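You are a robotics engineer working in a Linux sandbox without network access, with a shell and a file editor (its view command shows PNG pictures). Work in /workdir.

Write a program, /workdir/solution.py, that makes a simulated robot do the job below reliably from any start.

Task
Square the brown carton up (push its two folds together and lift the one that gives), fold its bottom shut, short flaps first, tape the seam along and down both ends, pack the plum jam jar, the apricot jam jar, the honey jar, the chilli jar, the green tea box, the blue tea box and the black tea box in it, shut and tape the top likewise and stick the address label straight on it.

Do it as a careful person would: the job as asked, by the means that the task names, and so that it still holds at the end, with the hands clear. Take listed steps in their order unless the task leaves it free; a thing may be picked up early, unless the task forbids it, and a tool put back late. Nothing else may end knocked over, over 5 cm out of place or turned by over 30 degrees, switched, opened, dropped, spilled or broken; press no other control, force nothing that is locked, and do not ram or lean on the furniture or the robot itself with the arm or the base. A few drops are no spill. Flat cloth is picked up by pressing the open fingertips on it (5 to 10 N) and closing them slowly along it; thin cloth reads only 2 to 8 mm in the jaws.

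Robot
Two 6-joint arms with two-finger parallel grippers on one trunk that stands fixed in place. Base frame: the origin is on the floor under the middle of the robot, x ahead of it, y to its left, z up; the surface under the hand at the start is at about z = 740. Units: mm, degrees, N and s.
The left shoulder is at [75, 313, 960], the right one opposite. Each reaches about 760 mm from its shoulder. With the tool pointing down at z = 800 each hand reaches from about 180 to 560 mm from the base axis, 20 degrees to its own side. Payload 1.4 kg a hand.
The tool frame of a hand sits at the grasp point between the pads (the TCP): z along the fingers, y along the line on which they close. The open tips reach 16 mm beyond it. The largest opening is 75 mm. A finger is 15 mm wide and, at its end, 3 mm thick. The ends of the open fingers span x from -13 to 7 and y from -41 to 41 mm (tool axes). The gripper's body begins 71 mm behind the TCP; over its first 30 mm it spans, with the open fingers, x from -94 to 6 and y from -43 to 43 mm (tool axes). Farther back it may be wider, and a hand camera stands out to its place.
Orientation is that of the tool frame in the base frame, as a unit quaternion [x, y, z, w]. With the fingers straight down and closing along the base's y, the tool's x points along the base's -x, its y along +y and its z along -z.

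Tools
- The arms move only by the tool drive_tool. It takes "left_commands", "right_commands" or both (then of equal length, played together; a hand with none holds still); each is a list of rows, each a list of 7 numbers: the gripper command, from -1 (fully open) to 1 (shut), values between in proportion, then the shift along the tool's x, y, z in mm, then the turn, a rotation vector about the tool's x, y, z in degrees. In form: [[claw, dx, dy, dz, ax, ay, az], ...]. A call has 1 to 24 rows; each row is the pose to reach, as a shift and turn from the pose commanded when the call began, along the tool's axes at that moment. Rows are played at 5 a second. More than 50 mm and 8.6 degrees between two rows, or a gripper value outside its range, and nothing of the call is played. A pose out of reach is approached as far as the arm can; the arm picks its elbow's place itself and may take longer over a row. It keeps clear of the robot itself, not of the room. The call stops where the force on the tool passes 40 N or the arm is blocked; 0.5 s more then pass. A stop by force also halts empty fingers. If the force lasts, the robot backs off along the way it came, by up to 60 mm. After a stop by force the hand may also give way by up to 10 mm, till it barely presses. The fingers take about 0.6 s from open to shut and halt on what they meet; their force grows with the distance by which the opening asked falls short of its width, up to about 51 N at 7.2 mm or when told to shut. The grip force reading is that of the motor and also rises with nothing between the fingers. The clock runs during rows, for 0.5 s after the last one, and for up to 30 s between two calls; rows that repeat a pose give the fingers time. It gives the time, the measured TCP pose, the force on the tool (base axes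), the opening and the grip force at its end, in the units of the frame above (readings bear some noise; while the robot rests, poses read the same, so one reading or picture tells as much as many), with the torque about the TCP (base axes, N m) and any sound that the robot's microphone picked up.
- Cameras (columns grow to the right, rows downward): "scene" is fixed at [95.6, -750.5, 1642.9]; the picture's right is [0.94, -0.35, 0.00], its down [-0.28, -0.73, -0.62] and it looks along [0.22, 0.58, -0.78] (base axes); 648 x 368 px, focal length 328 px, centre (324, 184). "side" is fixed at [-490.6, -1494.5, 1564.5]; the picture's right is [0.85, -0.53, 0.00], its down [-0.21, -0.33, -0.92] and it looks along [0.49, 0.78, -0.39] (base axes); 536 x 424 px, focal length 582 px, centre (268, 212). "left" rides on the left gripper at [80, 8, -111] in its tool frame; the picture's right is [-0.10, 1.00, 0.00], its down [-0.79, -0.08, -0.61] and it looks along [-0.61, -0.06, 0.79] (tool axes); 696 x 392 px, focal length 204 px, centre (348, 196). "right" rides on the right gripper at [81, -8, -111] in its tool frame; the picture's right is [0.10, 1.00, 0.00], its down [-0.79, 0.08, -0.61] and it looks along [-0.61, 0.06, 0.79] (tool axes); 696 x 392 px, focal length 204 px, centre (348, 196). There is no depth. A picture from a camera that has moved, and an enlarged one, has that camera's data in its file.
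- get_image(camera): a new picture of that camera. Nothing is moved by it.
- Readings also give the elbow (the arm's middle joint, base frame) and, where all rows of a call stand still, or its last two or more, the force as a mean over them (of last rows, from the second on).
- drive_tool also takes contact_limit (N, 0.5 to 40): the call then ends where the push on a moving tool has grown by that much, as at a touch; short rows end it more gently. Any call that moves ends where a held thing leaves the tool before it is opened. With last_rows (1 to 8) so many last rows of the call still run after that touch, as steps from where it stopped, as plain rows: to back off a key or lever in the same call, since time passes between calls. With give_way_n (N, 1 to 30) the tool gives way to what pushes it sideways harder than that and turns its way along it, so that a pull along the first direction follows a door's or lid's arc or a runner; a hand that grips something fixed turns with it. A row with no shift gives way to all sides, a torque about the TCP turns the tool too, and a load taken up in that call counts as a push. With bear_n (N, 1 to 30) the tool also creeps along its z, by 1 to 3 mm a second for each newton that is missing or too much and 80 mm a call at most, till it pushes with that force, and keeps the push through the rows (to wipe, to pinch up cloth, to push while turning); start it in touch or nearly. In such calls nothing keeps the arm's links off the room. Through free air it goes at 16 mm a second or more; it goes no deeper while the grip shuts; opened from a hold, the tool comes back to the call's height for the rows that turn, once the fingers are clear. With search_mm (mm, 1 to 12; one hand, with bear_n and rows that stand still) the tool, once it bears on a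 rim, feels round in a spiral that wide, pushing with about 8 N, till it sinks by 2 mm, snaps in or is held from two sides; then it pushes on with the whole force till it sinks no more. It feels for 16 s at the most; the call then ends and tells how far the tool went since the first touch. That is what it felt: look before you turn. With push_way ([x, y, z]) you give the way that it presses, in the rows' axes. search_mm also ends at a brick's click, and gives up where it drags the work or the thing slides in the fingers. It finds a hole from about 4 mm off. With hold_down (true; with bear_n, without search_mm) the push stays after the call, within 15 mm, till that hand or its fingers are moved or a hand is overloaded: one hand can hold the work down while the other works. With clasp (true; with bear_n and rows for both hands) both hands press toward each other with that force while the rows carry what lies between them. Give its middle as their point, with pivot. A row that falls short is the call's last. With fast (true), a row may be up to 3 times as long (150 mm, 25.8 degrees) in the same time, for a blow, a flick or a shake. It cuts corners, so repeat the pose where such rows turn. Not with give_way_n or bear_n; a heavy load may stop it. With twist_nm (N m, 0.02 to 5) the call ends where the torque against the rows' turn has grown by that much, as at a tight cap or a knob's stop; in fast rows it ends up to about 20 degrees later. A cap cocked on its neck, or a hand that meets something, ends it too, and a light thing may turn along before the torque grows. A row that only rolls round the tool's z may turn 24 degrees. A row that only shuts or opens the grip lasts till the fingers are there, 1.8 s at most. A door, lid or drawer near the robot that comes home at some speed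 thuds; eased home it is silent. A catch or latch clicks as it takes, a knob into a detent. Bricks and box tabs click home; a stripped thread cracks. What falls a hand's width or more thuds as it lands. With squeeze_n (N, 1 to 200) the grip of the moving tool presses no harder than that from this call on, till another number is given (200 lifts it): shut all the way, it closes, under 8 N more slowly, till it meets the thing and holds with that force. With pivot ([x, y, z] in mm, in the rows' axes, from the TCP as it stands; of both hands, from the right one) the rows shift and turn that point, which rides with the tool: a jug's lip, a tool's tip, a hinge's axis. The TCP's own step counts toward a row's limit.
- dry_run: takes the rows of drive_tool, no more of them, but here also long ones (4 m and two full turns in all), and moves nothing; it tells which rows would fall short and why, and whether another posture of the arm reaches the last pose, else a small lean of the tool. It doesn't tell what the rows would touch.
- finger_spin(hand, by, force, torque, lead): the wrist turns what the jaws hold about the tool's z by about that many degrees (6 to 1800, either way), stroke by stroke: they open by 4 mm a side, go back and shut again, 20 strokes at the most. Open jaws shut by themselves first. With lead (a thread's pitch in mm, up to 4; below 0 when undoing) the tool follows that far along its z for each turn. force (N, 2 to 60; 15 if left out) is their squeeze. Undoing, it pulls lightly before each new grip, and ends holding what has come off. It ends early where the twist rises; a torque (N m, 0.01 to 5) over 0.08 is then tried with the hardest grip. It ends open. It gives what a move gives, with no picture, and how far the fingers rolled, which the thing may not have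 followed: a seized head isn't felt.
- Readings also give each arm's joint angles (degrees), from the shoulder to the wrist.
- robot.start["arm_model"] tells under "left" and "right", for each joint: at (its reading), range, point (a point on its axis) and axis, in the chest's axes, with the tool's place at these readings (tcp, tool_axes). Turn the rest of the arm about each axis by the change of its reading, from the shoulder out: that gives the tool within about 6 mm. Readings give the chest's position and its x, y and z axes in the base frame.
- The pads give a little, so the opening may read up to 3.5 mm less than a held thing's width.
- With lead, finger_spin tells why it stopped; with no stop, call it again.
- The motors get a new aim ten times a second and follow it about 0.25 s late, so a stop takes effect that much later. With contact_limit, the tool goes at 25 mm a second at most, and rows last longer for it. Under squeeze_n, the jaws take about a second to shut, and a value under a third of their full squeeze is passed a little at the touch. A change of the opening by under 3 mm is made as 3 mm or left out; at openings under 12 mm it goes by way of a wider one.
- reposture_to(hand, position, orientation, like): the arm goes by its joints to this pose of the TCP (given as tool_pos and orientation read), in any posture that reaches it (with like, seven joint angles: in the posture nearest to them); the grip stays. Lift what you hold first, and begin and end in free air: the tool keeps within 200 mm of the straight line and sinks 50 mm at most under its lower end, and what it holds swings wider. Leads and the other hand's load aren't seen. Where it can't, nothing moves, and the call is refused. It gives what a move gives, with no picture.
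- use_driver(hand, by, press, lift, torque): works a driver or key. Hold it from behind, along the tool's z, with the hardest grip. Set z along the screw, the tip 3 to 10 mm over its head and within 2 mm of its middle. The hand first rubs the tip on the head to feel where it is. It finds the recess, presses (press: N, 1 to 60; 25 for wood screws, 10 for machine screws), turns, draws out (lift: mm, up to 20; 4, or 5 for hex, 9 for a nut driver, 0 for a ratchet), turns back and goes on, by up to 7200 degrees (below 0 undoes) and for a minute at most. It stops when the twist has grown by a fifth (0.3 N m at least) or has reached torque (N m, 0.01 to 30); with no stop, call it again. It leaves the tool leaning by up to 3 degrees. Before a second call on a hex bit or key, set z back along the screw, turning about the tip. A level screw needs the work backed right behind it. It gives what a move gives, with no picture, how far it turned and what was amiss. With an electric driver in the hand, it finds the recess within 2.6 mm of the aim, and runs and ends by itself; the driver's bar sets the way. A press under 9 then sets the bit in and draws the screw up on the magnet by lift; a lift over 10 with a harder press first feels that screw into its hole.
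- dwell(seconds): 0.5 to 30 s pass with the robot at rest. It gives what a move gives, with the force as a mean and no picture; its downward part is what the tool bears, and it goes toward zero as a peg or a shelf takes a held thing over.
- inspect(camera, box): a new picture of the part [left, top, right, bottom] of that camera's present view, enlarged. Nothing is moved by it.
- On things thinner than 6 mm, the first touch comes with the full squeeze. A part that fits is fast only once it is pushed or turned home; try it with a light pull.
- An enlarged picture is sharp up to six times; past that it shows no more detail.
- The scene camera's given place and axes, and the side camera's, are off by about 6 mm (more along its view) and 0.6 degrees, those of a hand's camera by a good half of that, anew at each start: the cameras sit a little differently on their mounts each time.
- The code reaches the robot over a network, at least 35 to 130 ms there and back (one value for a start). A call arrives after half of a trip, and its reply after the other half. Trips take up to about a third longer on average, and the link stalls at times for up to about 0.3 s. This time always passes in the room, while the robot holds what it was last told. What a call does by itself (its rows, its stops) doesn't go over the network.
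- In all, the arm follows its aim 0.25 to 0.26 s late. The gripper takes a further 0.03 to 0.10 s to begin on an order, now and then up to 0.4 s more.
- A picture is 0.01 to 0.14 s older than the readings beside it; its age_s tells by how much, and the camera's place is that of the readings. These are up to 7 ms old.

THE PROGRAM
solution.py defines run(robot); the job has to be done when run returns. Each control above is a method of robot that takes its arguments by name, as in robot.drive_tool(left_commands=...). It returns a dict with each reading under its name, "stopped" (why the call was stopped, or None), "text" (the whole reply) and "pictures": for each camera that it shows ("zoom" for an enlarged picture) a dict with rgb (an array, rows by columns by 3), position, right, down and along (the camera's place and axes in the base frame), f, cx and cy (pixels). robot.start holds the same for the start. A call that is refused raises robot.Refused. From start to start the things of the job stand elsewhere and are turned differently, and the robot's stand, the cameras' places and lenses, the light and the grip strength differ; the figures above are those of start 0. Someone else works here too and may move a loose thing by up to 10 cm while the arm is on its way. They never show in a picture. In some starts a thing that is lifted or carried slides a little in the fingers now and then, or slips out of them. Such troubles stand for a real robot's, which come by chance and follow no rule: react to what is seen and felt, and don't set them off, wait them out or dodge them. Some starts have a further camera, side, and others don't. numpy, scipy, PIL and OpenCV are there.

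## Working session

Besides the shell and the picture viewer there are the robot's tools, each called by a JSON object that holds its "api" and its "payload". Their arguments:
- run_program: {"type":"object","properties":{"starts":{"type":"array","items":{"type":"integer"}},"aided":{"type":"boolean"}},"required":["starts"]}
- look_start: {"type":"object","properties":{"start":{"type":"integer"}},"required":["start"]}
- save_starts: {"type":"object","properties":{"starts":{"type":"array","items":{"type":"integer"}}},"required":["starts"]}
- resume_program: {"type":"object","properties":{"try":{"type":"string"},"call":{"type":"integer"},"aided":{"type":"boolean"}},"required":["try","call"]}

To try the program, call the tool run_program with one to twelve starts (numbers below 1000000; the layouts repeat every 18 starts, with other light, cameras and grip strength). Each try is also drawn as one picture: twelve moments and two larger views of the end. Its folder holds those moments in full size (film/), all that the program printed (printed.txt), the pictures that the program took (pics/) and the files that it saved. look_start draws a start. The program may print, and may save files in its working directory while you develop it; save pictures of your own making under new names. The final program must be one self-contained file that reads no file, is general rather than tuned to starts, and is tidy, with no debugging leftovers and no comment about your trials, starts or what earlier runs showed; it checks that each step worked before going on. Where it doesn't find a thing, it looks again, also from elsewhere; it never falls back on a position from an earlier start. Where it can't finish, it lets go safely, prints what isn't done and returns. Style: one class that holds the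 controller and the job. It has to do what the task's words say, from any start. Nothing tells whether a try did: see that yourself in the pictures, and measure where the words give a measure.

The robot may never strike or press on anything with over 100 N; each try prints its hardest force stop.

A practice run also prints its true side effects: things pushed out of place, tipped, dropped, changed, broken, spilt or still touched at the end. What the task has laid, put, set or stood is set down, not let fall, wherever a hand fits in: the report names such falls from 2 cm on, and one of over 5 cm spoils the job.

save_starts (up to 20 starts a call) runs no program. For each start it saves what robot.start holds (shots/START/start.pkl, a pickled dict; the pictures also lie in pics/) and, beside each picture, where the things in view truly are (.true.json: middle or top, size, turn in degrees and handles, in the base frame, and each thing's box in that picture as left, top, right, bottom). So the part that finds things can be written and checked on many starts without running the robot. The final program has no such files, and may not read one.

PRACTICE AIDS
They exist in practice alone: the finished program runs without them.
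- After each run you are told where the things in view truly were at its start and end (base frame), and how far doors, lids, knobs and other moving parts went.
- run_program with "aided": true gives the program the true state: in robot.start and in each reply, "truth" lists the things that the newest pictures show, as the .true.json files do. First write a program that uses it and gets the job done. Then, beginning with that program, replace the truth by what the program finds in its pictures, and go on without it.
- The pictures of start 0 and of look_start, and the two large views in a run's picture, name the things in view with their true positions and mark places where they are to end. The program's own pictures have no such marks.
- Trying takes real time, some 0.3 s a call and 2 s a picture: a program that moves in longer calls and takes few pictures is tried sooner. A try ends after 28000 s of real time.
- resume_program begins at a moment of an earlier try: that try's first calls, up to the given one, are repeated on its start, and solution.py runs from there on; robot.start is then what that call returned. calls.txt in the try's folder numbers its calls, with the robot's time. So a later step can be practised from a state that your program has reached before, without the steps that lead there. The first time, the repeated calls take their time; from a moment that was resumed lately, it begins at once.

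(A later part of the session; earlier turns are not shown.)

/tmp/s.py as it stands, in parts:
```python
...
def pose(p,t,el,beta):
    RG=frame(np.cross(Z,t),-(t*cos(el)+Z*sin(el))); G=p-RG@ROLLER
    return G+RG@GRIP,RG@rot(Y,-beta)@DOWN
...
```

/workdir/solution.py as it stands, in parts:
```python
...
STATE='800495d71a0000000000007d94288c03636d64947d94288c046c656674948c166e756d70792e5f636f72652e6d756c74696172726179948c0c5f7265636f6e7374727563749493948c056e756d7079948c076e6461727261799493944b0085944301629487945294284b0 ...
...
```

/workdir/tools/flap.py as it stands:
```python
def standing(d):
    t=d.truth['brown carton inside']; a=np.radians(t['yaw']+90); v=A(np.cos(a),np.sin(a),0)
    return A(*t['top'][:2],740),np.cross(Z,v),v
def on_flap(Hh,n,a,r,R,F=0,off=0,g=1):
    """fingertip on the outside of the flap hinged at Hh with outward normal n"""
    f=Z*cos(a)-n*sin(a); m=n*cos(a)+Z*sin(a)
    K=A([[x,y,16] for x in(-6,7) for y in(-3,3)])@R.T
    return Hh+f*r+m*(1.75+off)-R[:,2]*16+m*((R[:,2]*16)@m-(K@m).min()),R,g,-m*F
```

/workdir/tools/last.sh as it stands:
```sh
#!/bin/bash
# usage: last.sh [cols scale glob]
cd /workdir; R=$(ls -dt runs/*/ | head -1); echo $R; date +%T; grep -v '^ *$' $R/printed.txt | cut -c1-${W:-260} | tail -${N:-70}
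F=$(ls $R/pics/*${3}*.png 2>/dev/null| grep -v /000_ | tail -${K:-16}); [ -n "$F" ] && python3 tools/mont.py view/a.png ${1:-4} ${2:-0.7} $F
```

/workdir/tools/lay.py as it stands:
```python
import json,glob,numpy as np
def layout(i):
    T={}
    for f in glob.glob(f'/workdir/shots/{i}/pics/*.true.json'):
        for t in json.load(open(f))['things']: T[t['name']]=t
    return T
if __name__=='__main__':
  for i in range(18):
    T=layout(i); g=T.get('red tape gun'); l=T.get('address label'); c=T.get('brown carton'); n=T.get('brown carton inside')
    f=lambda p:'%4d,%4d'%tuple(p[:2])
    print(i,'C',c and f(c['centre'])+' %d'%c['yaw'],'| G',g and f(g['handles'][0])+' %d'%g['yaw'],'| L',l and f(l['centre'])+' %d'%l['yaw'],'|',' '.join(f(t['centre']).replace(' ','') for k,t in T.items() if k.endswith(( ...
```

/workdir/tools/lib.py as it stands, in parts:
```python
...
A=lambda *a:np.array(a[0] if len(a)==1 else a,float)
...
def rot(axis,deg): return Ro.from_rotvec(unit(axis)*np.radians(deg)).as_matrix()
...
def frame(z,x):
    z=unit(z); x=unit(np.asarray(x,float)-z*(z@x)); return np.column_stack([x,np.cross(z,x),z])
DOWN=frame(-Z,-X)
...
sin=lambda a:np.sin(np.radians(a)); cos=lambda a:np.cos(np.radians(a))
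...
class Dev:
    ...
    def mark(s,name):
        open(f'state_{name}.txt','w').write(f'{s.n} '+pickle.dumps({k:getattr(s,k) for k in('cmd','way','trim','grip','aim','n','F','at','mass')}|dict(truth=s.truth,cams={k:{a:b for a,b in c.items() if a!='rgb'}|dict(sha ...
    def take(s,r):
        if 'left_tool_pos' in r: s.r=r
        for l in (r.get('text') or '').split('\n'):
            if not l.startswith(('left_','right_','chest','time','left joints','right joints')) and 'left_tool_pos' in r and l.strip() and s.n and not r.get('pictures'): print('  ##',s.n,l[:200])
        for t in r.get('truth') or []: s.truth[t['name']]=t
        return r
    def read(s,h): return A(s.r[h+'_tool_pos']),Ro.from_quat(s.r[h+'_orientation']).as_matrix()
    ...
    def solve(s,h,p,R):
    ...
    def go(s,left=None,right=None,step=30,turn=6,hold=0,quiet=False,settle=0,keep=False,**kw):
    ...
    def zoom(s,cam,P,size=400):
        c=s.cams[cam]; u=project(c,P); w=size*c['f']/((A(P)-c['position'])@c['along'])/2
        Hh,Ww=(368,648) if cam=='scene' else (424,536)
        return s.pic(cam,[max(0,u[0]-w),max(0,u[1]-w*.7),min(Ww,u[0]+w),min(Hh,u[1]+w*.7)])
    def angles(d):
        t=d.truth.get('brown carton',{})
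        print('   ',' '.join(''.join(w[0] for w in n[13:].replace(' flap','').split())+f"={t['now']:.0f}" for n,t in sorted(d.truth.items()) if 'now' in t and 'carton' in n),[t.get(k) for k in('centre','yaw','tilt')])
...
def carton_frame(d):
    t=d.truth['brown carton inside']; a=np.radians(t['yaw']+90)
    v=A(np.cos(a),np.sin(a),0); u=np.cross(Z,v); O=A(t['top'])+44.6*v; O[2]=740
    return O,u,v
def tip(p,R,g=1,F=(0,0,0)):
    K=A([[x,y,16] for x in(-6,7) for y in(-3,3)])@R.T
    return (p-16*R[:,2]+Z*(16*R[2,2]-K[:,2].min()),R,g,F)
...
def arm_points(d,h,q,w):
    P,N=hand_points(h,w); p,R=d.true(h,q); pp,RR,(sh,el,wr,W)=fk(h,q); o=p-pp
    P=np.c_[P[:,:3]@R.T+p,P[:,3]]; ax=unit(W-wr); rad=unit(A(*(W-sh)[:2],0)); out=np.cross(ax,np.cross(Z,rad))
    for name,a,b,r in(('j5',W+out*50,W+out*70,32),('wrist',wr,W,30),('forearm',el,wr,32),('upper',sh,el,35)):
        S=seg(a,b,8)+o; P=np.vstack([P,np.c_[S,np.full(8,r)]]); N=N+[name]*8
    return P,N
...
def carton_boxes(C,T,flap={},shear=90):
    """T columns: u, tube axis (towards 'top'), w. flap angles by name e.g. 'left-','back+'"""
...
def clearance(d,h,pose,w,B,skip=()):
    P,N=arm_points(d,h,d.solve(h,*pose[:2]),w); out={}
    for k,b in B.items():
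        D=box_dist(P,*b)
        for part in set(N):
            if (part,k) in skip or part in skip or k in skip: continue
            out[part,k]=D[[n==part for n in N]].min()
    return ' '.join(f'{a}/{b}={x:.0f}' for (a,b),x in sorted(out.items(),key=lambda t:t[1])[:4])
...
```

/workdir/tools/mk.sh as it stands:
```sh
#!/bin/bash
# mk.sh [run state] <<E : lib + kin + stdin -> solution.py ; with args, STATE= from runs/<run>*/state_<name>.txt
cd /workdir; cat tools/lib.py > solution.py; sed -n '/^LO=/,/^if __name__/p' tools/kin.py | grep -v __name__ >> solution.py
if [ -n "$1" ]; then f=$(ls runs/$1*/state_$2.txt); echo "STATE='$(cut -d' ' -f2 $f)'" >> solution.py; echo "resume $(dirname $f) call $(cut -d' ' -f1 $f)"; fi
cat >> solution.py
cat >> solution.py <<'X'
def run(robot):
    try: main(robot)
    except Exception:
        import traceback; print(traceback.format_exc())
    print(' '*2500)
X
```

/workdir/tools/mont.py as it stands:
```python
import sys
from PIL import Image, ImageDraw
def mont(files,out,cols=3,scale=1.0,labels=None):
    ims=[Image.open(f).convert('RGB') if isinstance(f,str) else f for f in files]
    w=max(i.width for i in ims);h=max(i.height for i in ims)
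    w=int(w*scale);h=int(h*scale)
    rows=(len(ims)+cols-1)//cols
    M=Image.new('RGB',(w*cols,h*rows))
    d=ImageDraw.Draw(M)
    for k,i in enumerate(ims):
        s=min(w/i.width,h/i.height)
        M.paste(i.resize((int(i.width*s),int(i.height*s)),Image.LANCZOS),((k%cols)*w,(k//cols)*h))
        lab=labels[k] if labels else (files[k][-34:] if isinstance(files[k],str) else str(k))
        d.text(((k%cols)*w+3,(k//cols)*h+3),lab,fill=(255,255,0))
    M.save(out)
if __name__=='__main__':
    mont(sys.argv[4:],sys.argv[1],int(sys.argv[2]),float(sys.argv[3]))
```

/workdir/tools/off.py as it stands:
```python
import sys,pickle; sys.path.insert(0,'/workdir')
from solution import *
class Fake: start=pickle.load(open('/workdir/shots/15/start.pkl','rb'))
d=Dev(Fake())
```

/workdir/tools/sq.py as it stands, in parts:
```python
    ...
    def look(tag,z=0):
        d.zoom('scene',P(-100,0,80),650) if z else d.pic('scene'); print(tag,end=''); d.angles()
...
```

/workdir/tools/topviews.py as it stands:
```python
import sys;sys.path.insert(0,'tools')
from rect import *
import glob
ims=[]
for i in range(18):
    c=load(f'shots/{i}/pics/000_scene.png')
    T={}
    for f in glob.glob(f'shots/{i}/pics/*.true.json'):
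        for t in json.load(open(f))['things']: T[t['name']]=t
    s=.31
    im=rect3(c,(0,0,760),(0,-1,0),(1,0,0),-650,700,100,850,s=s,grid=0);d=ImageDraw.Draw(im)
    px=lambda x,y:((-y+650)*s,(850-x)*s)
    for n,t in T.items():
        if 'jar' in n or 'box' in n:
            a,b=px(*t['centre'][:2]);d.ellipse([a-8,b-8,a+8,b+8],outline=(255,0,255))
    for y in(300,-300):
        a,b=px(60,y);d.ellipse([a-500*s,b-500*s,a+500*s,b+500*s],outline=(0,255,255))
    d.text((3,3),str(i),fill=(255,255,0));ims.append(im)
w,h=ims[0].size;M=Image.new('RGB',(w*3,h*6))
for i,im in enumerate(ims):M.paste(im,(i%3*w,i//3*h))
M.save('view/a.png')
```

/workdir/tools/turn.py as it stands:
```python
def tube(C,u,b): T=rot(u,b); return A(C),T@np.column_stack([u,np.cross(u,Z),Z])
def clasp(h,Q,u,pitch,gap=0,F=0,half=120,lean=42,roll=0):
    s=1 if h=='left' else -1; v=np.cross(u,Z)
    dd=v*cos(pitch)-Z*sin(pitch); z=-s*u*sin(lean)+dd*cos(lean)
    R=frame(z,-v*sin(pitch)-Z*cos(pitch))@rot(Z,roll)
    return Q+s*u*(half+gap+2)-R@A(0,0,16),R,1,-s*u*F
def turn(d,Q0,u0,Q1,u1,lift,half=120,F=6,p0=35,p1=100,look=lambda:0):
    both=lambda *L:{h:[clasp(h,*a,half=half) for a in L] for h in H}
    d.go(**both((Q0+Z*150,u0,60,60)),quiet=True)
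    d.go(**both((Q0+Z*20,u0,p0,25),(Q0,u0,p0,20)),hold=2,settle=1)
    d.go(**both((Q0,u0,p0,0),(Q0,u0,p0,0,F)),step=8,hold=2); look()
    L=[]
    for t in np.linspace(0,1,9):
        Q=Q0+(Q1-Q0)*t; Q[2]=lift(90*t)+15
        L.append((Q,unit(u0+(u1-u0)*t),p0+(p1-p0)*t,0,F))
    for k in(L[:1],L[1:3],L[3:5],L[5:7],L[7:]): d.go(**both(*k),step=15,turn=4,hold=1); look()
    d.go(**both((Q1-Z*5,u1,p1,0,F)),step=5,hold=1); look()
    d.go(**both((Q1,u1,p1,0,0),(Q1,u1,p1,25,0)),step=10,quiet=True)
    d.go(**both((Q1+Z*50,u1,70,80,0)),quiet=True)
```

```bash
cd /workdir
cat >> tools/lib.py <<'E'
def apart(d,L,R,wl=0,wr=0):
    P,N=arm_points(d,'left',d.solve('left',*L[:2]),wl); Q,M=arm_points(d,'right',d.solve('right',*R[:2]),wr)
    D=np.linalg.norm(P[:,None,:3]-Q[None,:,:3],axis=2)-P[:,None,3]-Q[None,:,3]; i,j=np.unravel_index(D.argmin(),D.shape)
    return f'{N[i]}|{M[j]}={D.min():.0f}'
def dwell(d,t): d.n+=1; d.take(d.robot.dwell(seconds=t))
E
cat >> tools/flap.py <<'E'
def flap_poses(C,u,top):
    v=np.cross(u,Z); P=lambda a,b,c:C+a*u+b*v+(top+c)*Z
    RL=rot(v,-25)@frame(-Z,-v); RS=lambda l:frame(-Z*cos(l)+u*sin(l),u)
    f=dict(P=P)
    f['sl']=lambda a,F=0,off=0:on_flap(P(118.3,-25,-3.5),u,a,np.interp(a,[40,95],[62,46]),RL,F,off)
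    f['sr']=lambda a,F=0,off=0:on_flap(P(-118.3,-28,-3.5),-u,a,62,RS(28),F,off)
    f['st']=lambda s,l,z=0,F=0:tip(P(s,-28,-1.7+z),RS(l),1,-F*Z)
    RF=rot(v,-30)@frame(-Z,-v); RN=rot(v,15)@rot(u,-20)@frame(-Z,-v)
    f['far']=lambda a,F=0,off=0:on_flap(P(70,85,0),v,a,64,RF,F,off)
    f['near']=lambda a,F=0,off=0:on_flap(P(-40,-85,0),-v,a,64,RN,F,off)
    RH=frame(-Z*cos(40)-u*sin(40),u)
    f['hold']=lambda z,w,F=0,s=55:tip(P(s,0,1.7+z),RH,1-w/37.5,-F*Z)
    return f
def up(w,dz,du=0): return (w[0]+Z*dz+du,w[1],w[2])
def flaps(d,top,look):
    C,u,v=standing(d); f=flap_poses(C,u,top)
    d.go(left=[up(f['sl'](-15,0,15),70),f['sl'](-15,0,10)],right=[up(f['sr'](-15,0,15),70),f['sr'](-15,0,10)],hold=1,quiet=True)
    S=np.linspace(0,96,9)
    d.go(left=[f['sl'](a,min(a/8,6)) for a in S],right=[f['sr'](a,min(a/10,4.5)) for a in S],step=15,hold=1); look('short')
    d.go(right=[f['st'](-30,30,0,3),f['st'](48,34,0,2),f['st'](50,39.5,-2,5)],step=15,hold=1); look('stance')
    d.go(left=[f['sl'](a,0,10) for a in(80,50,20)],quiet=True); look('left off'); d.mark('stance')
    C,u,v=standing(d); f=flap_poses(C,u,top)
    d.go(left=[up(f['sl'](20,0,10),70),up(f['far'](-15,0,10),70),f['far'](-15,0,10)],quiet=True)
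    d.go(left=[f['far'](a,min(a/8,5)) for a in(0,12,25,37,48)],step=15,hold=1); look('far48')
    d.go(right=[f['st'](30,34,25),f['st'](-30,30,125)],quiet=True); look('right off')
    d.go(left=[f['far'](a,6) for a in(60,75,90)],right=[up(f['near'](-15,0,10),70),up(f['near'](-15,0,10),35),f['near'](-15,0,10)],step=15,quiet=True)
    d.go(right=[f['near'](a,min(a/8,6)) for a in np.linspace(0,90,8)],step=15,hold=1); look('both'); dwell(d,15)
    d.go(left=[f['far'](a,0,8) for a in(80,60,40)]+[up(f['far'](40,0,8),80,u*80)],right=[f['near'](a,0,8) for a in(80,60,40)]+[up(f['near'](40,0,8),80,-u*80)],quiet=True); look('rest'); d.mark('folded')
E
(cat tools/flap.py) | tools/mk.sh; cat > /tmp/c.py <<'E'
exec(open('/workdir/tools/off.py').read())
for top in(187,101):
  C=A(430,-30,740);u=rot(Z,20)@Y;v=np.cross(u,Z);f=flap_poses(C,u,top)
  T=np.column_stack([u,Z,v]);B=lambda **k:{n:b for n,b in carton_boxes(C+Z*(top-50.5),T,{a+'+':x for a,x in k.items()}).items() if '-' not in n}
  def chk(tag,L,R,b,sk=()):
    print(tag,d.solve('left',*L[:2]).round(),d.solve('right',*R[:2]).round(),apart(d,L,R),'\n    L',clearance(d,'left',L,0,b,sk),'\n    R',clearance(d,'right',R,0,b,sk))
  sk=('tip',)
  chk('s0',f['sl'](0),f['sr'](0),B(),sk)
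  chk('s96',f['sl'](96),f['sr'](96),B(left=96,right=96),sk)
  chk('st',f['sl'](96),f['st'](50,39.5),B(left=96,right=90),sk)
  chk('far0',f['far'](-15,0,10),f['st'](50,39.5),B(left=90,right=90),sk)
  chk('far48',f['far'](48),f['st'](50,39.5),B(left=90,right=90,back=48),sk)
  chk('near0',f['far'](90),f['near'](0),B(left=90,right=90,back=90),sk)
  chk('near90',f['far'](90),f['near'](90),B(left=90,right=90,back=90,front=90),sk)
  print('hold',d.solve('left',*f['hold'](0,50)[:2]).round())
E
python3 /tmp/c.py
```

```text
!! out of reach right [ 449.4 -165.3  999.6] [ 4. 36. 63. 86. 63. 70.] [-1.  0. -2.  1. -6. -4.]
s0 [24.  8. 95. 55. 72. 50.] [ 4. 36. 63. 86. 63. 70.] body|camera=228 
    L finger/left+=3 finger/back+=52 finger/front+=52 body/back+=66 
    R finger/right+=8 finger/front+=43 body/front+=63 body/right+=64
s96 [30. 17. 98. 41. 74. 56.] [13. 36. 76. 73. 63. 78.] body|camera=117 
    L finger/left+=13 body/back+=14 finger/back+=16 camera/front+=24 
    R finger/right+=9 body/front+=12 finger/right=18 finger/front+=30
st [30. 17. 98. 41. 74. 56.] [24. 35. 83. 60. 51. 91.] tip|tip=16 
    L finger/left+=13 body/back+=14 finger/back+=16 camera/front+=24 
    R finger/right+=2 body/right+=11 body/front+=12 body/front=15
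far0 [15. 44. 44. 69. 66. 42.] [24. 35. 83. 60. 51. 91.] camera|camera=109 
    L finger/back+=26 body/back+=47 finger/back=74 finger/left+=77 
    R finger/right+=2 finger/left+=11 body/right+=11 body/front+=12
far48 [21. 24. 77. 53. 68. 49.] [24. 35. 83. 60. 51. 91.] tip|finger=62 
    L finger/back+=10 body/back+=57 finger/left+=62 finger/back=64 
    R finger/right+=2 body/back+=5 finger/left+=11 body/right+=11
near0 [23. 21. 92. 41. 69. 51.] [27.  8. 92. 59. 79.  8.] body|finger=141 
    L finger/back+=13 finger/left+=17 camera/front+=32 finger/left=34 
    R finger/front+=1 body/front+=55 finger/front=79 motor/front+=82
near90 [23. 21. 92. 41. 69. 51.] [26. 24. 85. 51. 78.  7.] body|body=103 
    L finger/back+=13 finger/left+=17 finger/front+=19 finger/left=34 
    R finger/front+=16 finger/right+=19 finger/back+=26 finger/front=52
hold [ 33.  12. 103.  27.  67. -27.]
s0 [ 24.  11. 111.  36.  72.  50.] [ 4. 42. 71. 76. 64. 68.] body|camera=231 
    L finger/left+=3 finger/back+=51 finger/front+=52 body/back+=66 
    R finger/right+=9 finger/front+=46 body/right+=70 body/front+=70
s96 [ 30.  24. 110.  23.  74.  56.] [13. 42. 86. 56. 63. 78.] body|camera=117 
    L finger/left+=13 body/back+=14 finger/back+=16 camera/front+=24 
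    R finger/right+=9 body/front+=12 finger/right=18 finger/front+=30
st [ 30.  24. 110.  23.  74.  56.] [24. 42. 92. 44. 51. 91.] tip|tip=16 
    L finger/left+=13 body/back+=14 finger/back+=16 camera/front+=24 
    R finger/right+=2 body/right+=11 body/front+=12 body/front=15
far0 [15. 41. 68. 48. 66. 42.] [24. 42. 92. 44. 51. 91.] camera|camera=109 
    L finger/back+=26 body/back+=47 finger/back=74 finger/left+=77 
    R finger/right+=2 finger/left+=11 body/right+=11 body/front+=12
far48 [21. 27. 93. 35. 68. 49.] [24. 42. 92. 44. 51. 91.] tip|finger=62 
    L finger/back+=10 body/back+=57 finger/left+=62 finger/back=64 
    R finger/right+=2 body/back+=5 finger/left+=11 body/right+=11
near0 [ 23.  27. 104.  23.  69.  51.] [ 27.  10. 109.  40.  79.   8.] body|finger=141 
    L finger/back+=13 finger/left+=17 camera/front+=32 finger/left=34 
    R finger/front+=1 body/front+=55 finger/front=79 motor/front+=82
near90 [ 23.  27. 104.  23.  69.  51.] [26. 28. 98. 33. 78.  7.] body|body=103 
    L finger/back+=13 finger/left+=17 finger/front+=19 finger/left=34 
    R finger/front+=16 finger/right+=19 finger/back+=26 finger/front=52
hold [ 33.  19. 115.   8.  67. -27.]
```

```bash
cd /workdir && sed -n '/^def main/,/^def run/p' runs/028_start15/solution.py | cut -c1-260
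```

```text
def main(robot):
    d=Dev(robot,state=STATE); O,u,v=carton_frame(d)
    def look(): d.zoom('side',A(420,0,900),650); d.angles()
    a=d.truth['brown carton right wall']['now']; Q=O-90*cos(a)*u+90*Z-30*v
    turn(d,Q,u,A(430,-20,740+166.5),Y,lambda b:740+166.5*sin(b)+90*cos(b),look=look)
    d.pic('scene'); look(); d.mark('up')
def run(robot):
```

```bash
cd /workdir && cat > tools/gun2.py <<'E'
ROLLER=A(231,-34,0); STD=(A(44,0,-7),rot(Y,-20)@DOWN); FLIP=(A(46,0,-7),frame(A(sin(8),0,-cos(8)),X))
def hand_on(G,RG,g): return G+RG@g[0],RG@g[1]
def gun_now(d,g=FLIP):
    p,R=d.pose('right'); RG=R@g[1].T
    return p-RG@g[0],RG
def take_gun(d,G,RG,g):
    p,R=hand_on(G,RG,g)
    d.go(right=[(p-R[:,2]*130,R,-1),(p-R[:,2]*45,R,-.3),(p,R)],settle=1,step=20,quiet=True); d.go(right=(None,None,1),hold=4,quiet=True)
    d.mass['right']=(.45,g[1].T@(A(105,15,0)-g[0])); d.at['right']=g[1].T@(ROLLER-g[0])
    d.go(right=(p+Z*50,R),step=15)
def put_gun(d,G,RG,g):
    p,R=hand_on(G,RG,g)
    d.go(right=[(p+Z*50,R),(p+Z*8,R)],step=15,settle=1,quiet=True); d.go(right=(p-Z*2,R),step=5,quiet=True)
    d.mass['right']=(0,np.zeros(3)); d.at['right']=A(0,0,16)
    d.go(right=(p,R),hold=1,quiet=True); d.go(right=(p,R,-.3),hold=2,quiet=True); d.go(right=(p-R[:,2]*130,R),quiet=True)
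def gun_pose(p,t,e,F=(0,0,0),g=FLIP):
    """roller centre p, travel t, handle elevation e"""
    RG=frame(np.cross(Z,t),-(t*cos(e)+Z*sin(e)))
    return (*hand_on(p-RG@ROLLER,RG,g),1,A(F))
E
sed -i 's/P(-118.3,-28,-3.5)/P(-118.3,-22,-3.5)/; s/tip(P(s,-28,/tip(P(s,-22,/' tools/flap.py
(cat tools/turn.py tools/flap.py tools/gun2.py; cat <<'E'
def main(robot):
    d=Dev(robot,state=STATE); O,u,v=carton_frame(d)
    def look(tag=''): d.zoom('scene',A(430,-30,930),500); print(tag,end=''); d.angles()
    a=d.truth['brown carton right wall']['now']; Q=O-90*cos(a)*u+90*Z-30*v
    turn(d,Q,u,A(430,-30,740+166.5),rot(Z,20)@Y,lambda b:740+166.5*sin(b)+90*cos(b))
    look('up'); d.mark('up')
    flaps(d,187,look)
E
) | tools/mk.sh 019 sq
```

```text
resume runs/019_start15 call 22
```

{"api": "resume_program", "payload": {"try": "runs/019_start15", "call": 22, "aided": true}}

```text
start 15: the program ran to its end; ended at 119 s after 31 calls; force stops 0; side effects: parcel left is still touched; picture: runs/031_start15/film.png
truly, at the start (base frame, mm): brown carton middle [463.0, 70.0, 742.0], turned -90.0 degrees; plum jam jar middle [343.0, 237.0, 771.0], turned -158.0 degrees; brown carton inside top [418.0, 70.0, 828.0], turned -90.0 degrees; apricot jam jar middle [340.0, 377.0, 771.0], turned 73.0 degrees; honey jar middle [478.0, 342.0, 771.0], turned -95.0 degrees; chilli jar middle [429.0, 412.0, 771.0], turned 163.0 degrees; green tea box middle [541.0, 331.0, 774.0], turned 80.0 degrees; blue tea box middle [631.0, 294.0, 774.0], turned 121.0 degrees; black tea box middle [644.0, 83.0, 774.0], turned -38.0 degrees; address label middle [513.0, -455.0, 815.0], turned -90.0 degrees; brown carton back bottom flap middle [369.0, -100.0, 752.0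], turned to 0.0 degrees (shut 90.0, open 0.0); brown carton front bottom flap middle [369.0, 70.0, 742.0], turned to 0.0 degrees (shut 90.0, open 0.0); brown carton right bottom flap middle [373.0, -135.0, 745.0], turned to -0.0 degrees (shut 90.0, open 0.0); brown carton left bottom flap middle [373.0, 105.0, 749.0], turned to 0.0 degrees (shut 90.0, open 0.0); brown carton back wall middle [463.0, -100.0, 752.0], turned to 178.0 degrees (shut 90.0, open 0.0); brown carton right wall middle [463.0, -135.0, 745.0], turned to 2.0 degrees (shut 90.0, open 0.0)
truly, at the end (base frame, mm): brown carton middle [257.0, 79.0, 876.0], turned 39.0 degrees; plum jam jar middle [340.0, 241.0, 771.0], turned -165.0 degrees; brown carton inside top [201.0, 147.0, 917.0], turned 39.0 degrees; apricot jam jar middle [340.0, 377.0, 771.0], turned 73.0 degrees; honey jar middle [478.0, 342.0, 771.0], turned -95.0 degrees; chilli jar middle [429.0, 412.0, 771.0], turned 163.0 degrees; green tea box middle [541.0, 331.0, 774.0], turned 80.0 degrees; blue tea box middle [631.0, 294.0, 774.0], turned 121.0 degrees; black tea box middle [648.0, 82.0, 774.0], turned -33.0 degrees; address label middle [513.0, -455.0, 815.0], turned -90.0 degrees; brown carton back bottom flap middle [262.0, 252.0, 970.0], turned to -0.1 degrees (shut 90.0, open 0.0); brown carton right bottom flap middle [351.0, 240.0, 973.0], turned to 1.4 degrees (shut 90.0, open 0.0); brown carton front bottom flap middle [254.0, 75.0, 970.0], turned to -6.7 degrees (shut 90.0, open 0.0); brown carton back wall middle [268.0, 252.0, 877.0], turned to 133.1 degrees (shut 90.0, open 0.0); brown carton right wall middle [359.0, 240.0, 883.0], turned to 46.9 degrees (shut 90.0, open 0.0); brown carton left bottom flap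 middle [162.0, 91.0, 960.0], turned to 1.1 degrees (shut 90.0, open 0.0)
truly, parts that move: brown carton back bottom flap turns from 90 (shut) to 0 (open) degrees: 0 at the start, -5.4 to 0 on the way, -0.1 at the end; brown carton front bottom flap turns from 90 (shut) to 0 (open) degrees: 0 at the start, -18.5 to 1.3 on the way, -6.7 at the end; brown carton right bottom flap turns from 90 (shut) to 0 (open) degrees: -0 at the start, -0 to 5.8 on the way, 1.4 at the end; brown carton left bottom flap turns from 90 (shut) to 0 (open) degrees: 0 at the start, 0 to 2.5 on the way, 1.1 at the end; brown carton back wall turns from 90 (shut) to 0 (open) degrees: 178 at the start, 98.2 to 178 on the way, 133.1 at the end; brown carton right wall turns from 90 (shut) to 0 (open) degrees: 2 at the start, 2 to 85.3 on the way, 46.9 at the end; brown carton right top flap turns from 90 (shut) to 0 (open) degrees: 0 at the start, -0.1 to 0 on the way, -0.1 at the end; brown carton left wall turns from 90 (shut) to 0 (open) degrees: 81.8 at the start, 2.2 to 85.3 on the way, 35.7 at the end
```

```bash
cd /workdir && N=32 W=200 tools/last.sh 4 0.7 zoom
```

```text
runs/031_start15/
10:33:06
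[28] go t=61 l p=[417.8  60.9 903.1] e=[-2.7  0.5 -8. ] r=[0.9 1.1 0.2] F=[-0.8  4.5 -2.7] w=0.0 q=[ 25   7 130 -12  70  28] 
[28] go t=61 r p=[ 449.1 -201.4  915.4] e=[2.2 2.3 4.3] r=[ 0.3 -0.8  0.2] F=[-1.6 -5.6 -0.6] w=0.0 q=[ -2  17 113  18  43 -13] 
[29] go t=63 l p=[406.1  73.6 939.7] e=[-2.6  1.2 -7.7] r=[ 0.7  0.9 -0.2] F=[-3.7  5.4 -1. ] w=0.0 q=[ 21   5 119  12  65  35] 
[29] go t=63 r p=[ 458.7 -186.2  951.8] e=[1.6 2.4 4.5] r=[ 1.  -0.8  0.4] F=[-1.2 -5.5 -1.8] w=0.0 q=[  1  30  83  55  44 -17] 
[30] go t=65 l p=[392.6  85.2 947.9] e=[-4.9  1.1 -7.2] r=[1.  0.8 0.2] F=[-4.5  5.4 -1.5] w=0.0 q=[ 18   8 113  26  59  42] 
[30] go t=65 r p=[ 470.  -168.2  958.3] e=[2.5 3.8 3.2] r=[ 0.9 -2.1 -0.9] F=[-2.5 -4.8 -1.4] w=0.0 q=[  4  49  48  85  47 -18] 
!! out of reach right [ 469.1 -169.1  952.6] [  4.  50.  47.  86.  48. -17.] [-1.  0. -1.  0. -4. -3.]
[31] go t=67 l p=[383.5  97.4 928.1] e=[-3.1  2.  -5.1] r=[1.4 0.3 0.3] F=[-2.3  5.2  0.4] w=0.0 q=[ 13  14 112  31  52  47] 
[31] go t=67 r p=[ 472.6 -152.   933.1] e=[-4.7  2.  -0.1] r=[  1.9 -11.   -9. ] F=[-2.3 -5.6 -1.8] w=0.0 q=[  6  54  45  85  49 -10] 
!! out of reach right [ 477.3 -154.   933.2] [  6.  56.  43.  86.  50. -10.] [ -4.   1.  -3.   2. -15. -14.]
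[32] go t=68 l p=[383.5  95.3 915.7] e=[-3.1 -0.1  2.5] r=[-0.1  0.9  0. ] F=[-2.5  6.9  1.9] w=0.0 q=[ 13  16 114  28  51  47] 
[32] go t=68 r p=[ 476.1 -152.1  917.4] e=[-1.2  1.9  4.2] r=[  1.7 -10.5  -8.1] F=[ 0.6 -5.   1.7] w=0.0 q=[  7  57  43  85  50 -11] 
!! out of reach right [ 477.3 -154.   913.2] [  7.  58.  43.  86.  50. -11.] [ -4.   1.  -2.   1. -14. -12.]
!! out of reach right [ 485.9 -177.5  918.2] [  4.  58.  42.  86.  51. -13.] [ -5.   1.  -3.   1. -17. -14.]
up    bb=0 bw=98 fb=0 lb=-0 lt=1 lw=79 rb=0 rt=0 rw=79 [[342.0, -48.0, 876.0], -67.0, 90]
!! out of reach right [ 498.9 -231.3  967.7] [ -4.  50.  44.  86.  44. -34.] [-1.  1. -1. -0. -4. -4.]
!! out of reach right [ 464.2 -170.7  992.7] [ 3. 39. 59. 86. 63. 68.] [-2.  1. -2.  2. -9. -6.]
[37] go t=80 l p=[356.1  64.7 915.5] e=[-12.   16.8 -21. ] r=[5.3 3.5 0.2] F=[0.2 0.5 2.3] w=0.0 q=[ 29  14 105  42  78  57] 
[37] go t=80 r p=[433.3 -81.7 961.7] e=[ 6.7  0.5 25.4] r=[ 3.5 -1.9 -1.3] F=[ 0.3 -2.7 13.8] w=0.0 q=[14 38 69 76 60 78] 
short    bb=-4 bw=158 fb=-10 lb=2 lt=1 lw=22 rb=6 rt=0 rw=79 [[350.0, 2.0, 876.0], -44.0, 90]
[39] go t=82 r p=[405.9   6.1 961.1] e=[19.7 -7.  21.7] r=[ 2.5 -3.2 -2.7] F=[ 2.5 -5.4 11.6] w=0.0 q=[24 36 78 61 50 91] 
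stance    bb=-5 bw=178 fb=-11 lb=2 lt=1 lw=2 rb=5 rt=0 rw=79 [[313.0, 76.0, 876.0], -36.0, 90]
left off    bb=-5 bw=172 fb=-10 lb=2 lt=1 lw=2 rb=6 rt=0 rw=8 [[304.0, 87.0, 876.0], -36.0, 86]
[44] go t=90 l p=[294.8 227.9 979.4] e=[-20.1  -7.3  -9.9] r=[-1.5  5.2 -1.3] F=[1.9 1.3 1.2] w=0.0 q=[ -5 -22 127  53  69  55] 
far48    bb=-2 bw=132 fb=-10 lb=1 lt=1 lw=48 rb=3 rt=0 rw=48 [[304.0, 87.0, 876.0], -35.0, 86]
!! out of reach right [333.6 126.8 962.3] [42. 58. 36. 86. 55. 82.] [-1. -1. -1.  4. -3. -5.]
right off    bb=-1 bw=132 fb=-10 lb=2 lt=1 lw=36 rb=1 rt=0 rw=36 [[303.0, 107.0, 918.0], -13.0, 97]
!! out of reach right [ 370.8  114.9 1067.2] [39. 49. 29. 86. 56. 85.] [ -6.  -3.  -6.  23. -14. -20.]
[49] go t=101 r p=[381.1 109.8 951.5] e=[8.2 2.1 5.1] r=[ 0.7 -2.7 -0.5] F=[2.7 1.3 6.2] w=0.0 q=[47 57 28 75 76 -5] 
both    bb=-1 bt=-0 bw=134 fb=-7 lb=2 lt=1 lw=36 rb=2 rt=-0 rw=46 [[262.0, 46.0, 874.0], 35.0, 82]
!! out of reach right [ 369.7   69.3 1019.1] [45. 50. 24. 86. 73. -7.] [-1. -1. -1.  3. -2. -1.]
rest    bb=-0 bt=-0 bw=133 fb=-7 lb=1 lt=1 lw=36 rb=1 rt=-0 rw=47 [[257.0, 79.0, 876.0], 39.0, 92]
```

View /workdir/view/a.png

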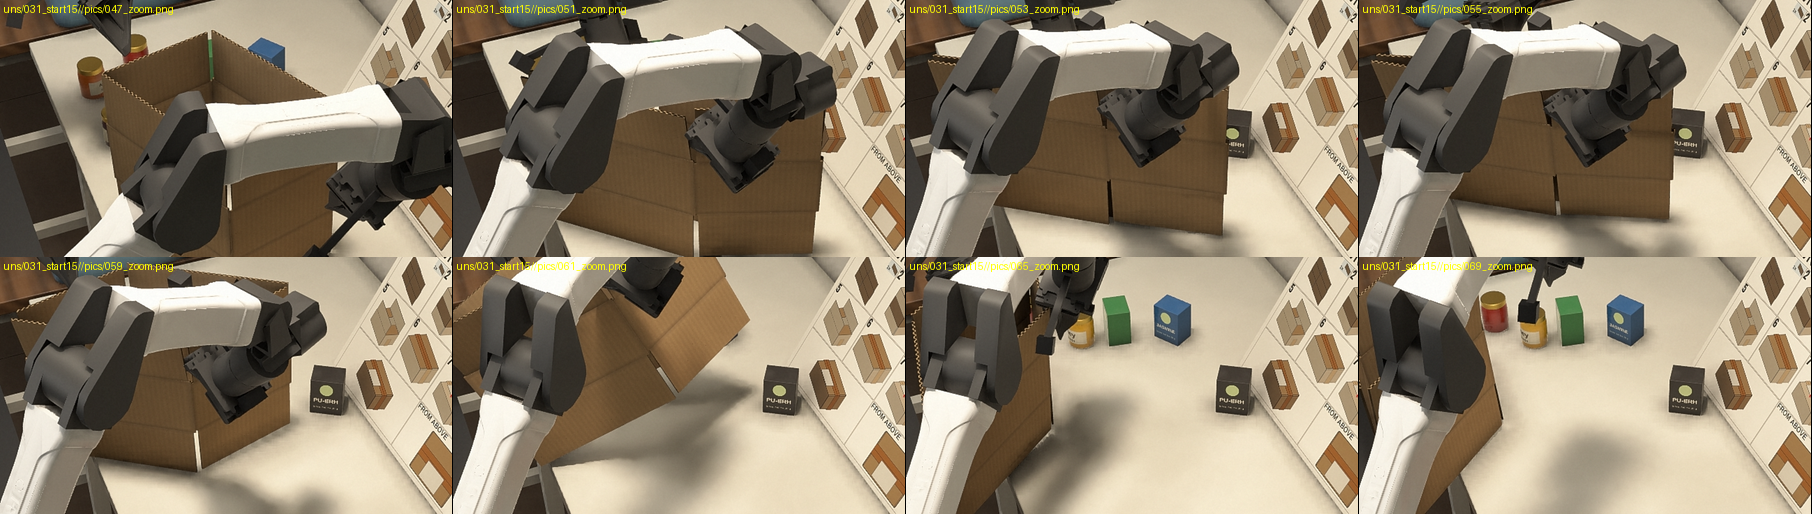

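```bash
cd /workdir && for r in 010 011 019 028; do echo == $r; grep -v '^ *$' runs/${r}_start15/printed.txt | grep -v '^\[' | cut -c1-150 | tail -14; done; sed -n '/^def main/,/^def run/p' runs/011_start15/solution.py | cut -c1-220;  grep -v '^ *$' runs/019_start15/printed.txt | cut -c1-170 | tail -12
```

```text
== 010
    bb=0 bw=88 fb=0 lb=-0 lw=92 rb=-0 rw=92 [[470.0, 88.0, 743.0], -88.0, 0]
    bb=0 bw=88 fb=1 lb=0 lw=36 rb=-0 rw=36 [[476.0, 76.0, 742.0], -87.0, 0]
    bb=0 bw=86 fb=1 lb=0 lw=94 rb=-0 rw=94 [[479.0, 74.0, 745.0], -87.0, 1]
    bb=0 bw=87 fb=1 lb=0 lw=93 rb=-0 rw=93 [[485.0, -44.0, 747.0], -91.0, 2]
    bb=0 bw=54 fb=1 lb=0 lt=0 lw=126 rb=-0 rw=126 [[484.0, -45.0, 744.0], -91.0, 1]
    bb=0 bw=87 fb=1 lb=0 lt=0 lw=93 rb=-0 rw=93 [[484.0, -47.0, 742.0], -92.0, 0]
    bb=0 bw=108 fb=1 lb=0 lt=0 lw=72 rb=-0 rw=72 [[484.0, -47.0, 742.0], -91.0, 0]
    bb=0 bw=123 fb=1 lb=0 lt=0 lw=57 rb=-0 rw=57 [[484.0, -47.0, 742.0], -91.0, 0]
== 011
released    bb=0 bw=54 fb=1 lb=0 lt=0 lw=56 rb=-0 rw=56 [[484.0, -46.0, 742.0], -91.0, 0]
10s later    bb=0 bw=54 fb=1 lb=0 lt=0 lw=55 rb=-0 rw=55 [[485.0, -47.0, 742.0], -91.0, 0]
top    bb=0 bw=52 fb=1 lb=0 lt=0 lw=128 rb=-0 rw=128 [[481.0, -53.0, 743.0], -93.0, 0]
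after 125 30    bb=0 bw=52 fb=1 lb=-0 lt=0 lw=80 rb=-0 rw=80 [[482.0, -52.0, 742.0], -93.0, 0]
10s later    bb=0 bw=52 fb=1 lb=-0 lt=0 lw=80 rb=-0 rw=80 [[482.0, -52.0, 742.0], -93.0, 0]
top    bb=0 bw=50 fb=1 lb=-0 lt=0 lw=130 rb=-0 rw=130 [[480.0, -56.0, 743.0], -94.0, 1]
after 125 60    bb=0 bw=50 fb=1 lb=-0 lt=0 lw=83 rb=-0 rw=83 [[481.0, -54.0, 742.0], -94.0, 0]
10s later    bb=0 bw=50 fb=1 lb=-0 lt=0 lw=83 rb=-0 rw=83 [[481.0, -54.0, 742.0], -94.0, 0]
top    bb=0 bw=45 fb=1 lb=-0 lt=0 lw=135 rb=-0 rw=135 [[485.0, -52.0, 745.0], -93.0, 1]
after 140 0    bb=0 bw=45 fb=1 lb=-0 lt=0 lw=88 rb=-0 rw=88 [[481.0, -54.0, 742.0], -94.0, 0]
10s later    bb=0 bw=45 fb=1 lb=-0 lt=0 lw=88 rb=-0 rw=88 [[481.0, -54.0, 742.0], -94.0, 0]
top    bb=0 bw=45 fb=1 lb=-0 lt=0 lw=135 rb=-0 rw=135 [[485.0, -52.0, 745.0], -94.0, 2]
after 140 30    bb=0 bw=45 fb=1 lb=-0 lt=0 lw=94 rb=-0 rw=94 [[477.0, -53.0, 742.0], -96.0, 0]
10s later    bb=0 bw=45 fb=1 lb=-0 lt=0 lw=94 rb=-0 rw=94 [[477.0, -53.0, 742.0], -96.0, 0]
== 019
lean    bb=0 bw=94 fb=0 lb=0 lt=1 lw=86 rb=-0 rw=86 [[484.0, -43.0, 742.0], -88.0, 0]
top    bb=0 bw=45 fb=0 lb=0 lt=2 lw=135 rb=-0 rw=135 [[483.0, -62.0, 742.0], -88.0, 0]
rest    bb=0 bw=96 fb=0 lb=-0 lt=2 lw=84 rb=0 rw=84 [[474.0, -71.0, 742.0], -89.0, 0]
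clear    bb=0 bw=98 fb=0 lb=-0 lt=2 lw=82 rb=0 rt=0 rw=82 [[474.0, -71.0, 742.0], -89.0, 0]
at 90    bb=1 bt=-0 bw=91 fb=0 lb=-0 lt=1 lw=79 rb=5 rt=0 rw=89 [[541.0, -27.0, 742.0], -93.0, 0]
   rest    bb=1 bt=-0 bw=95 fb=0 lb=-0 lt=1 lw=85 rb=1 rt=0 rw=89 [[532.0, -27.0, 743.0], -98.0, 1]
at 90    bb=2 bt=-0 bw=88 fb=0 lb=-0 lt=1 lw=85 rb=2 rt=0 rw=92 [[537.0, -22.0, 742.0], -96.0, 1]
   rest    bb=2 bt=0 bw=89 fb=0 lb=-0 lt=1 lw=91 rb=2 rt=0 rw=92 [[537.0, -22.0, 743.0], -96.0, 1]
at 120    bb=2 bt=0 bw=87 fb=0 lb=-0 lt=1 lw=91 rb=2 rt=0 rw=93 [[537.0, -22.0, 743.0], -96.0, 1]
   rest    bb=2 bt=0 bw=86 fb=0 lb=-0 lt=1 lw=94 rb=2 rt=0 rw=93 [[536.0, -22.0, 743.0], -97.0, 1]
at 140    bb=2 bt=0 bw=86 fb=0 lb=-0 lt=1 lw=94 rb=2 rt=0 rw=94 [[536.0, -22.0, 743.0], -97.0, 1]
   rest    bb=2 bt=0 bw=86 fb=0 lb=-0 lt=1 lw=94 rb=2 rt=0 rw=94 [[535.0, -22.0, 743.0], -97.0, 1]
at 140    bb=2 bt=0 bw=86 fb=0 lb=-0 lt=1 lw=94 rb=2 rt=0 rw=94 [[535.0, -22.0, 743.0], -97.0, 1]
   rest    bb=2 bt=0 bw=86 fb=0 lb=-0 lt=1 lw=94 rb=2 rt=0 rw=94 [[535.0, -22.0, 743.0], -97.0, 1]
== 028
    bb=0 bw=98 fb=0 lb=-0 lt=1 lw=82 rb=0 rt=0 rw=82 [[474.0, -71.0, 742.0], -89.0, 0]
    bb=0 bw=98 fb=0 lb=-0 lt=1 lw=83 rb=0 rt=0 rw=83 [[471.0, -76.0, 753.0], -87.0, 4]
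    bb=0 bw=98 fb=0 lb=-0 lt=1 lw=83 rb=0 rt=0 rw=83 [[431.0, -64.0, 806.0], -87.0, 25]
    bb=0 bw=98 fb=0 lb=-0 lt=1 lw=85 rb=0 rt=0 rw=85 [[358.0, -49.0, 883.0], -88.0, 73]
    bb=0 bw=98 fb=0 lb=-0 lt=1 lw=85 rb=0 rt=0 rw=85 [[344.0, -34.0, 914.0], -87.0, 89]
    bb=0 bw=98 fb=0 lb=-0 lt=1 lw=86 rb=0 rt=0 rw=86 [[342.0, -18.0, 886.0], -87.0, 85]
    bb=0 bw=98 fb=0 lb=-0 lt=1 lw=85 rb=0 rt=0 rw=85 [[341.0, -17.0, 876.0], -88.0, 90]
    bb=0 bw=98 fb=0 lb=-0 lt=1 lw=85 rb=0 rt=0 rw=85 [[341.0, -17.0, 876.0], -87.0, 90]
def main(robot):
    d=Dev(robot,state=STATE); O,u,v=A(463,70,740),Y,X
    P=lambda a,b,c:O+a*u+b*v+c*Z
    RR=rot(v,20)@rot(u,-25)@frame(-Z,-v)
    tip=lambda p,R,g=1:(p-16*R[:,2],R,g)
    def look(tag): d.pic('scene'); print(tag,end=''); d.angles()
    def dwell(t): d.n+=1;d.take(robot.dwell(seconds=t))
    arc=lambda a,u0=-235,r=165:tip(P(u0-r*cos(a),-15,r*sin(a)),RR)
    def cyc(top,hold):
        d.go(right=[arc(a) for a in range(40,top+1,5)],step=20,quiet=True); look('top')
        for i in range(hold//30): dwell(30)
        d.go(right=[arc(a) for a in range(top,29,-10)],step=20,quiet=True); look(f'after {top} {hold}')
        dwell(10); look('10s later')
    d.go(right=[arc(a) for a in range(120,29,-10)],step=20,quiet=True); look('released'); dwell(10); look('10s later')
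    cyc(125,30); cyc(125,60); cyc(140,0); cyc(140,30)
def run(robot):
[29] go t=66 r p=[ 415.7 -138.9  842. ] e=[ 0.1 -0.5 -1.2] r=[-0.1 -0.  -0.2] F=[-2.8  0.1  1.2] w=0.0 q=[ 24  16 153 -54  89  -5] 
at 90    bb=2 bt=-0 bw=88 fb=0 lb=-0 lt=1 lw=85 rb=2 rt=0 rw=92 [[537.0, -22.0, 742.0], -96.0, 1]
   rest    bb=2 bt=0 bw=89 fb=0 lb=-0 lt=1 lw=91 rb=2 rt=0 rw=92 [[537.0, -22.0, 743.0], -96.0, 1]
[34] go t=92 r p=[ 448.8 -146.2  845.8] e=[ 3.  -0.3  2.7] r=[-0.  -0.7 -0.2] F=[-1.5  1.1  1.4] w=0.0 q=[ 20  19 147 -51  85  -6] 
at 120    bb=2 bt=0 bw=87 fb=0 lb=-0 lt=1 lw=91 rb=2 rt=0 rw=93 [[537.0, -22.0, 743.0], -96.0, 1]
   rest    bb=2 bt=0 bw=86 fb=0 lb=-0 lt=1 lw=94 rb=2 rt=0 rw=93 [[536.0, -22.0, 743.0], -97.0, 1]
[38] go t=100 r p=[ 463.9 -160.9  845.3] e=[ 2.  -1.9  2.2] r=[ 0.  -0.7 -0.4] F=[-2.1 -0.1  1. ] w=0.0 q=[ 17  21 145 -50  82  -8] 
at 140    bb=2 bt=0 bw=86 fb=0 lb=-0 lt=1 lw=94 rb=2 rt=0 rw=94 [[536.0, -22.0, 743.0], -97.0, 1]
   rest    bb=2 bt=0 bw=86 fb=0 lb=-0 lt=1 lw=94 rb=2 rt=0 rw=94 [[535.0, -22.0, 743.0], -97.0, 1]
[42] go t=108 r p=[ 464.7 -157.6  845.9] e=[2.8 1.4 2.8] r=[ 0.  -0.8 -0.5] F=[-1.8  0.6  1.2] w=0.0 q=[ 17  21 144 -50  83  -7] 
at 140    bb=2 bt=0 bw=86 fb=0 lb=-0 lt=1 lw=94 rb=2 rt=0 rw=94 [[535.0, -22.0, 743.0], -97.0, 1]
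   rest    bb=2 bt=0 bw=86 fb=0 lb=-0 lt=1 lw=94 rb=2 rt=0 rw=94 [[535.0, -22.0, 743.0], -97.0, 1]
```

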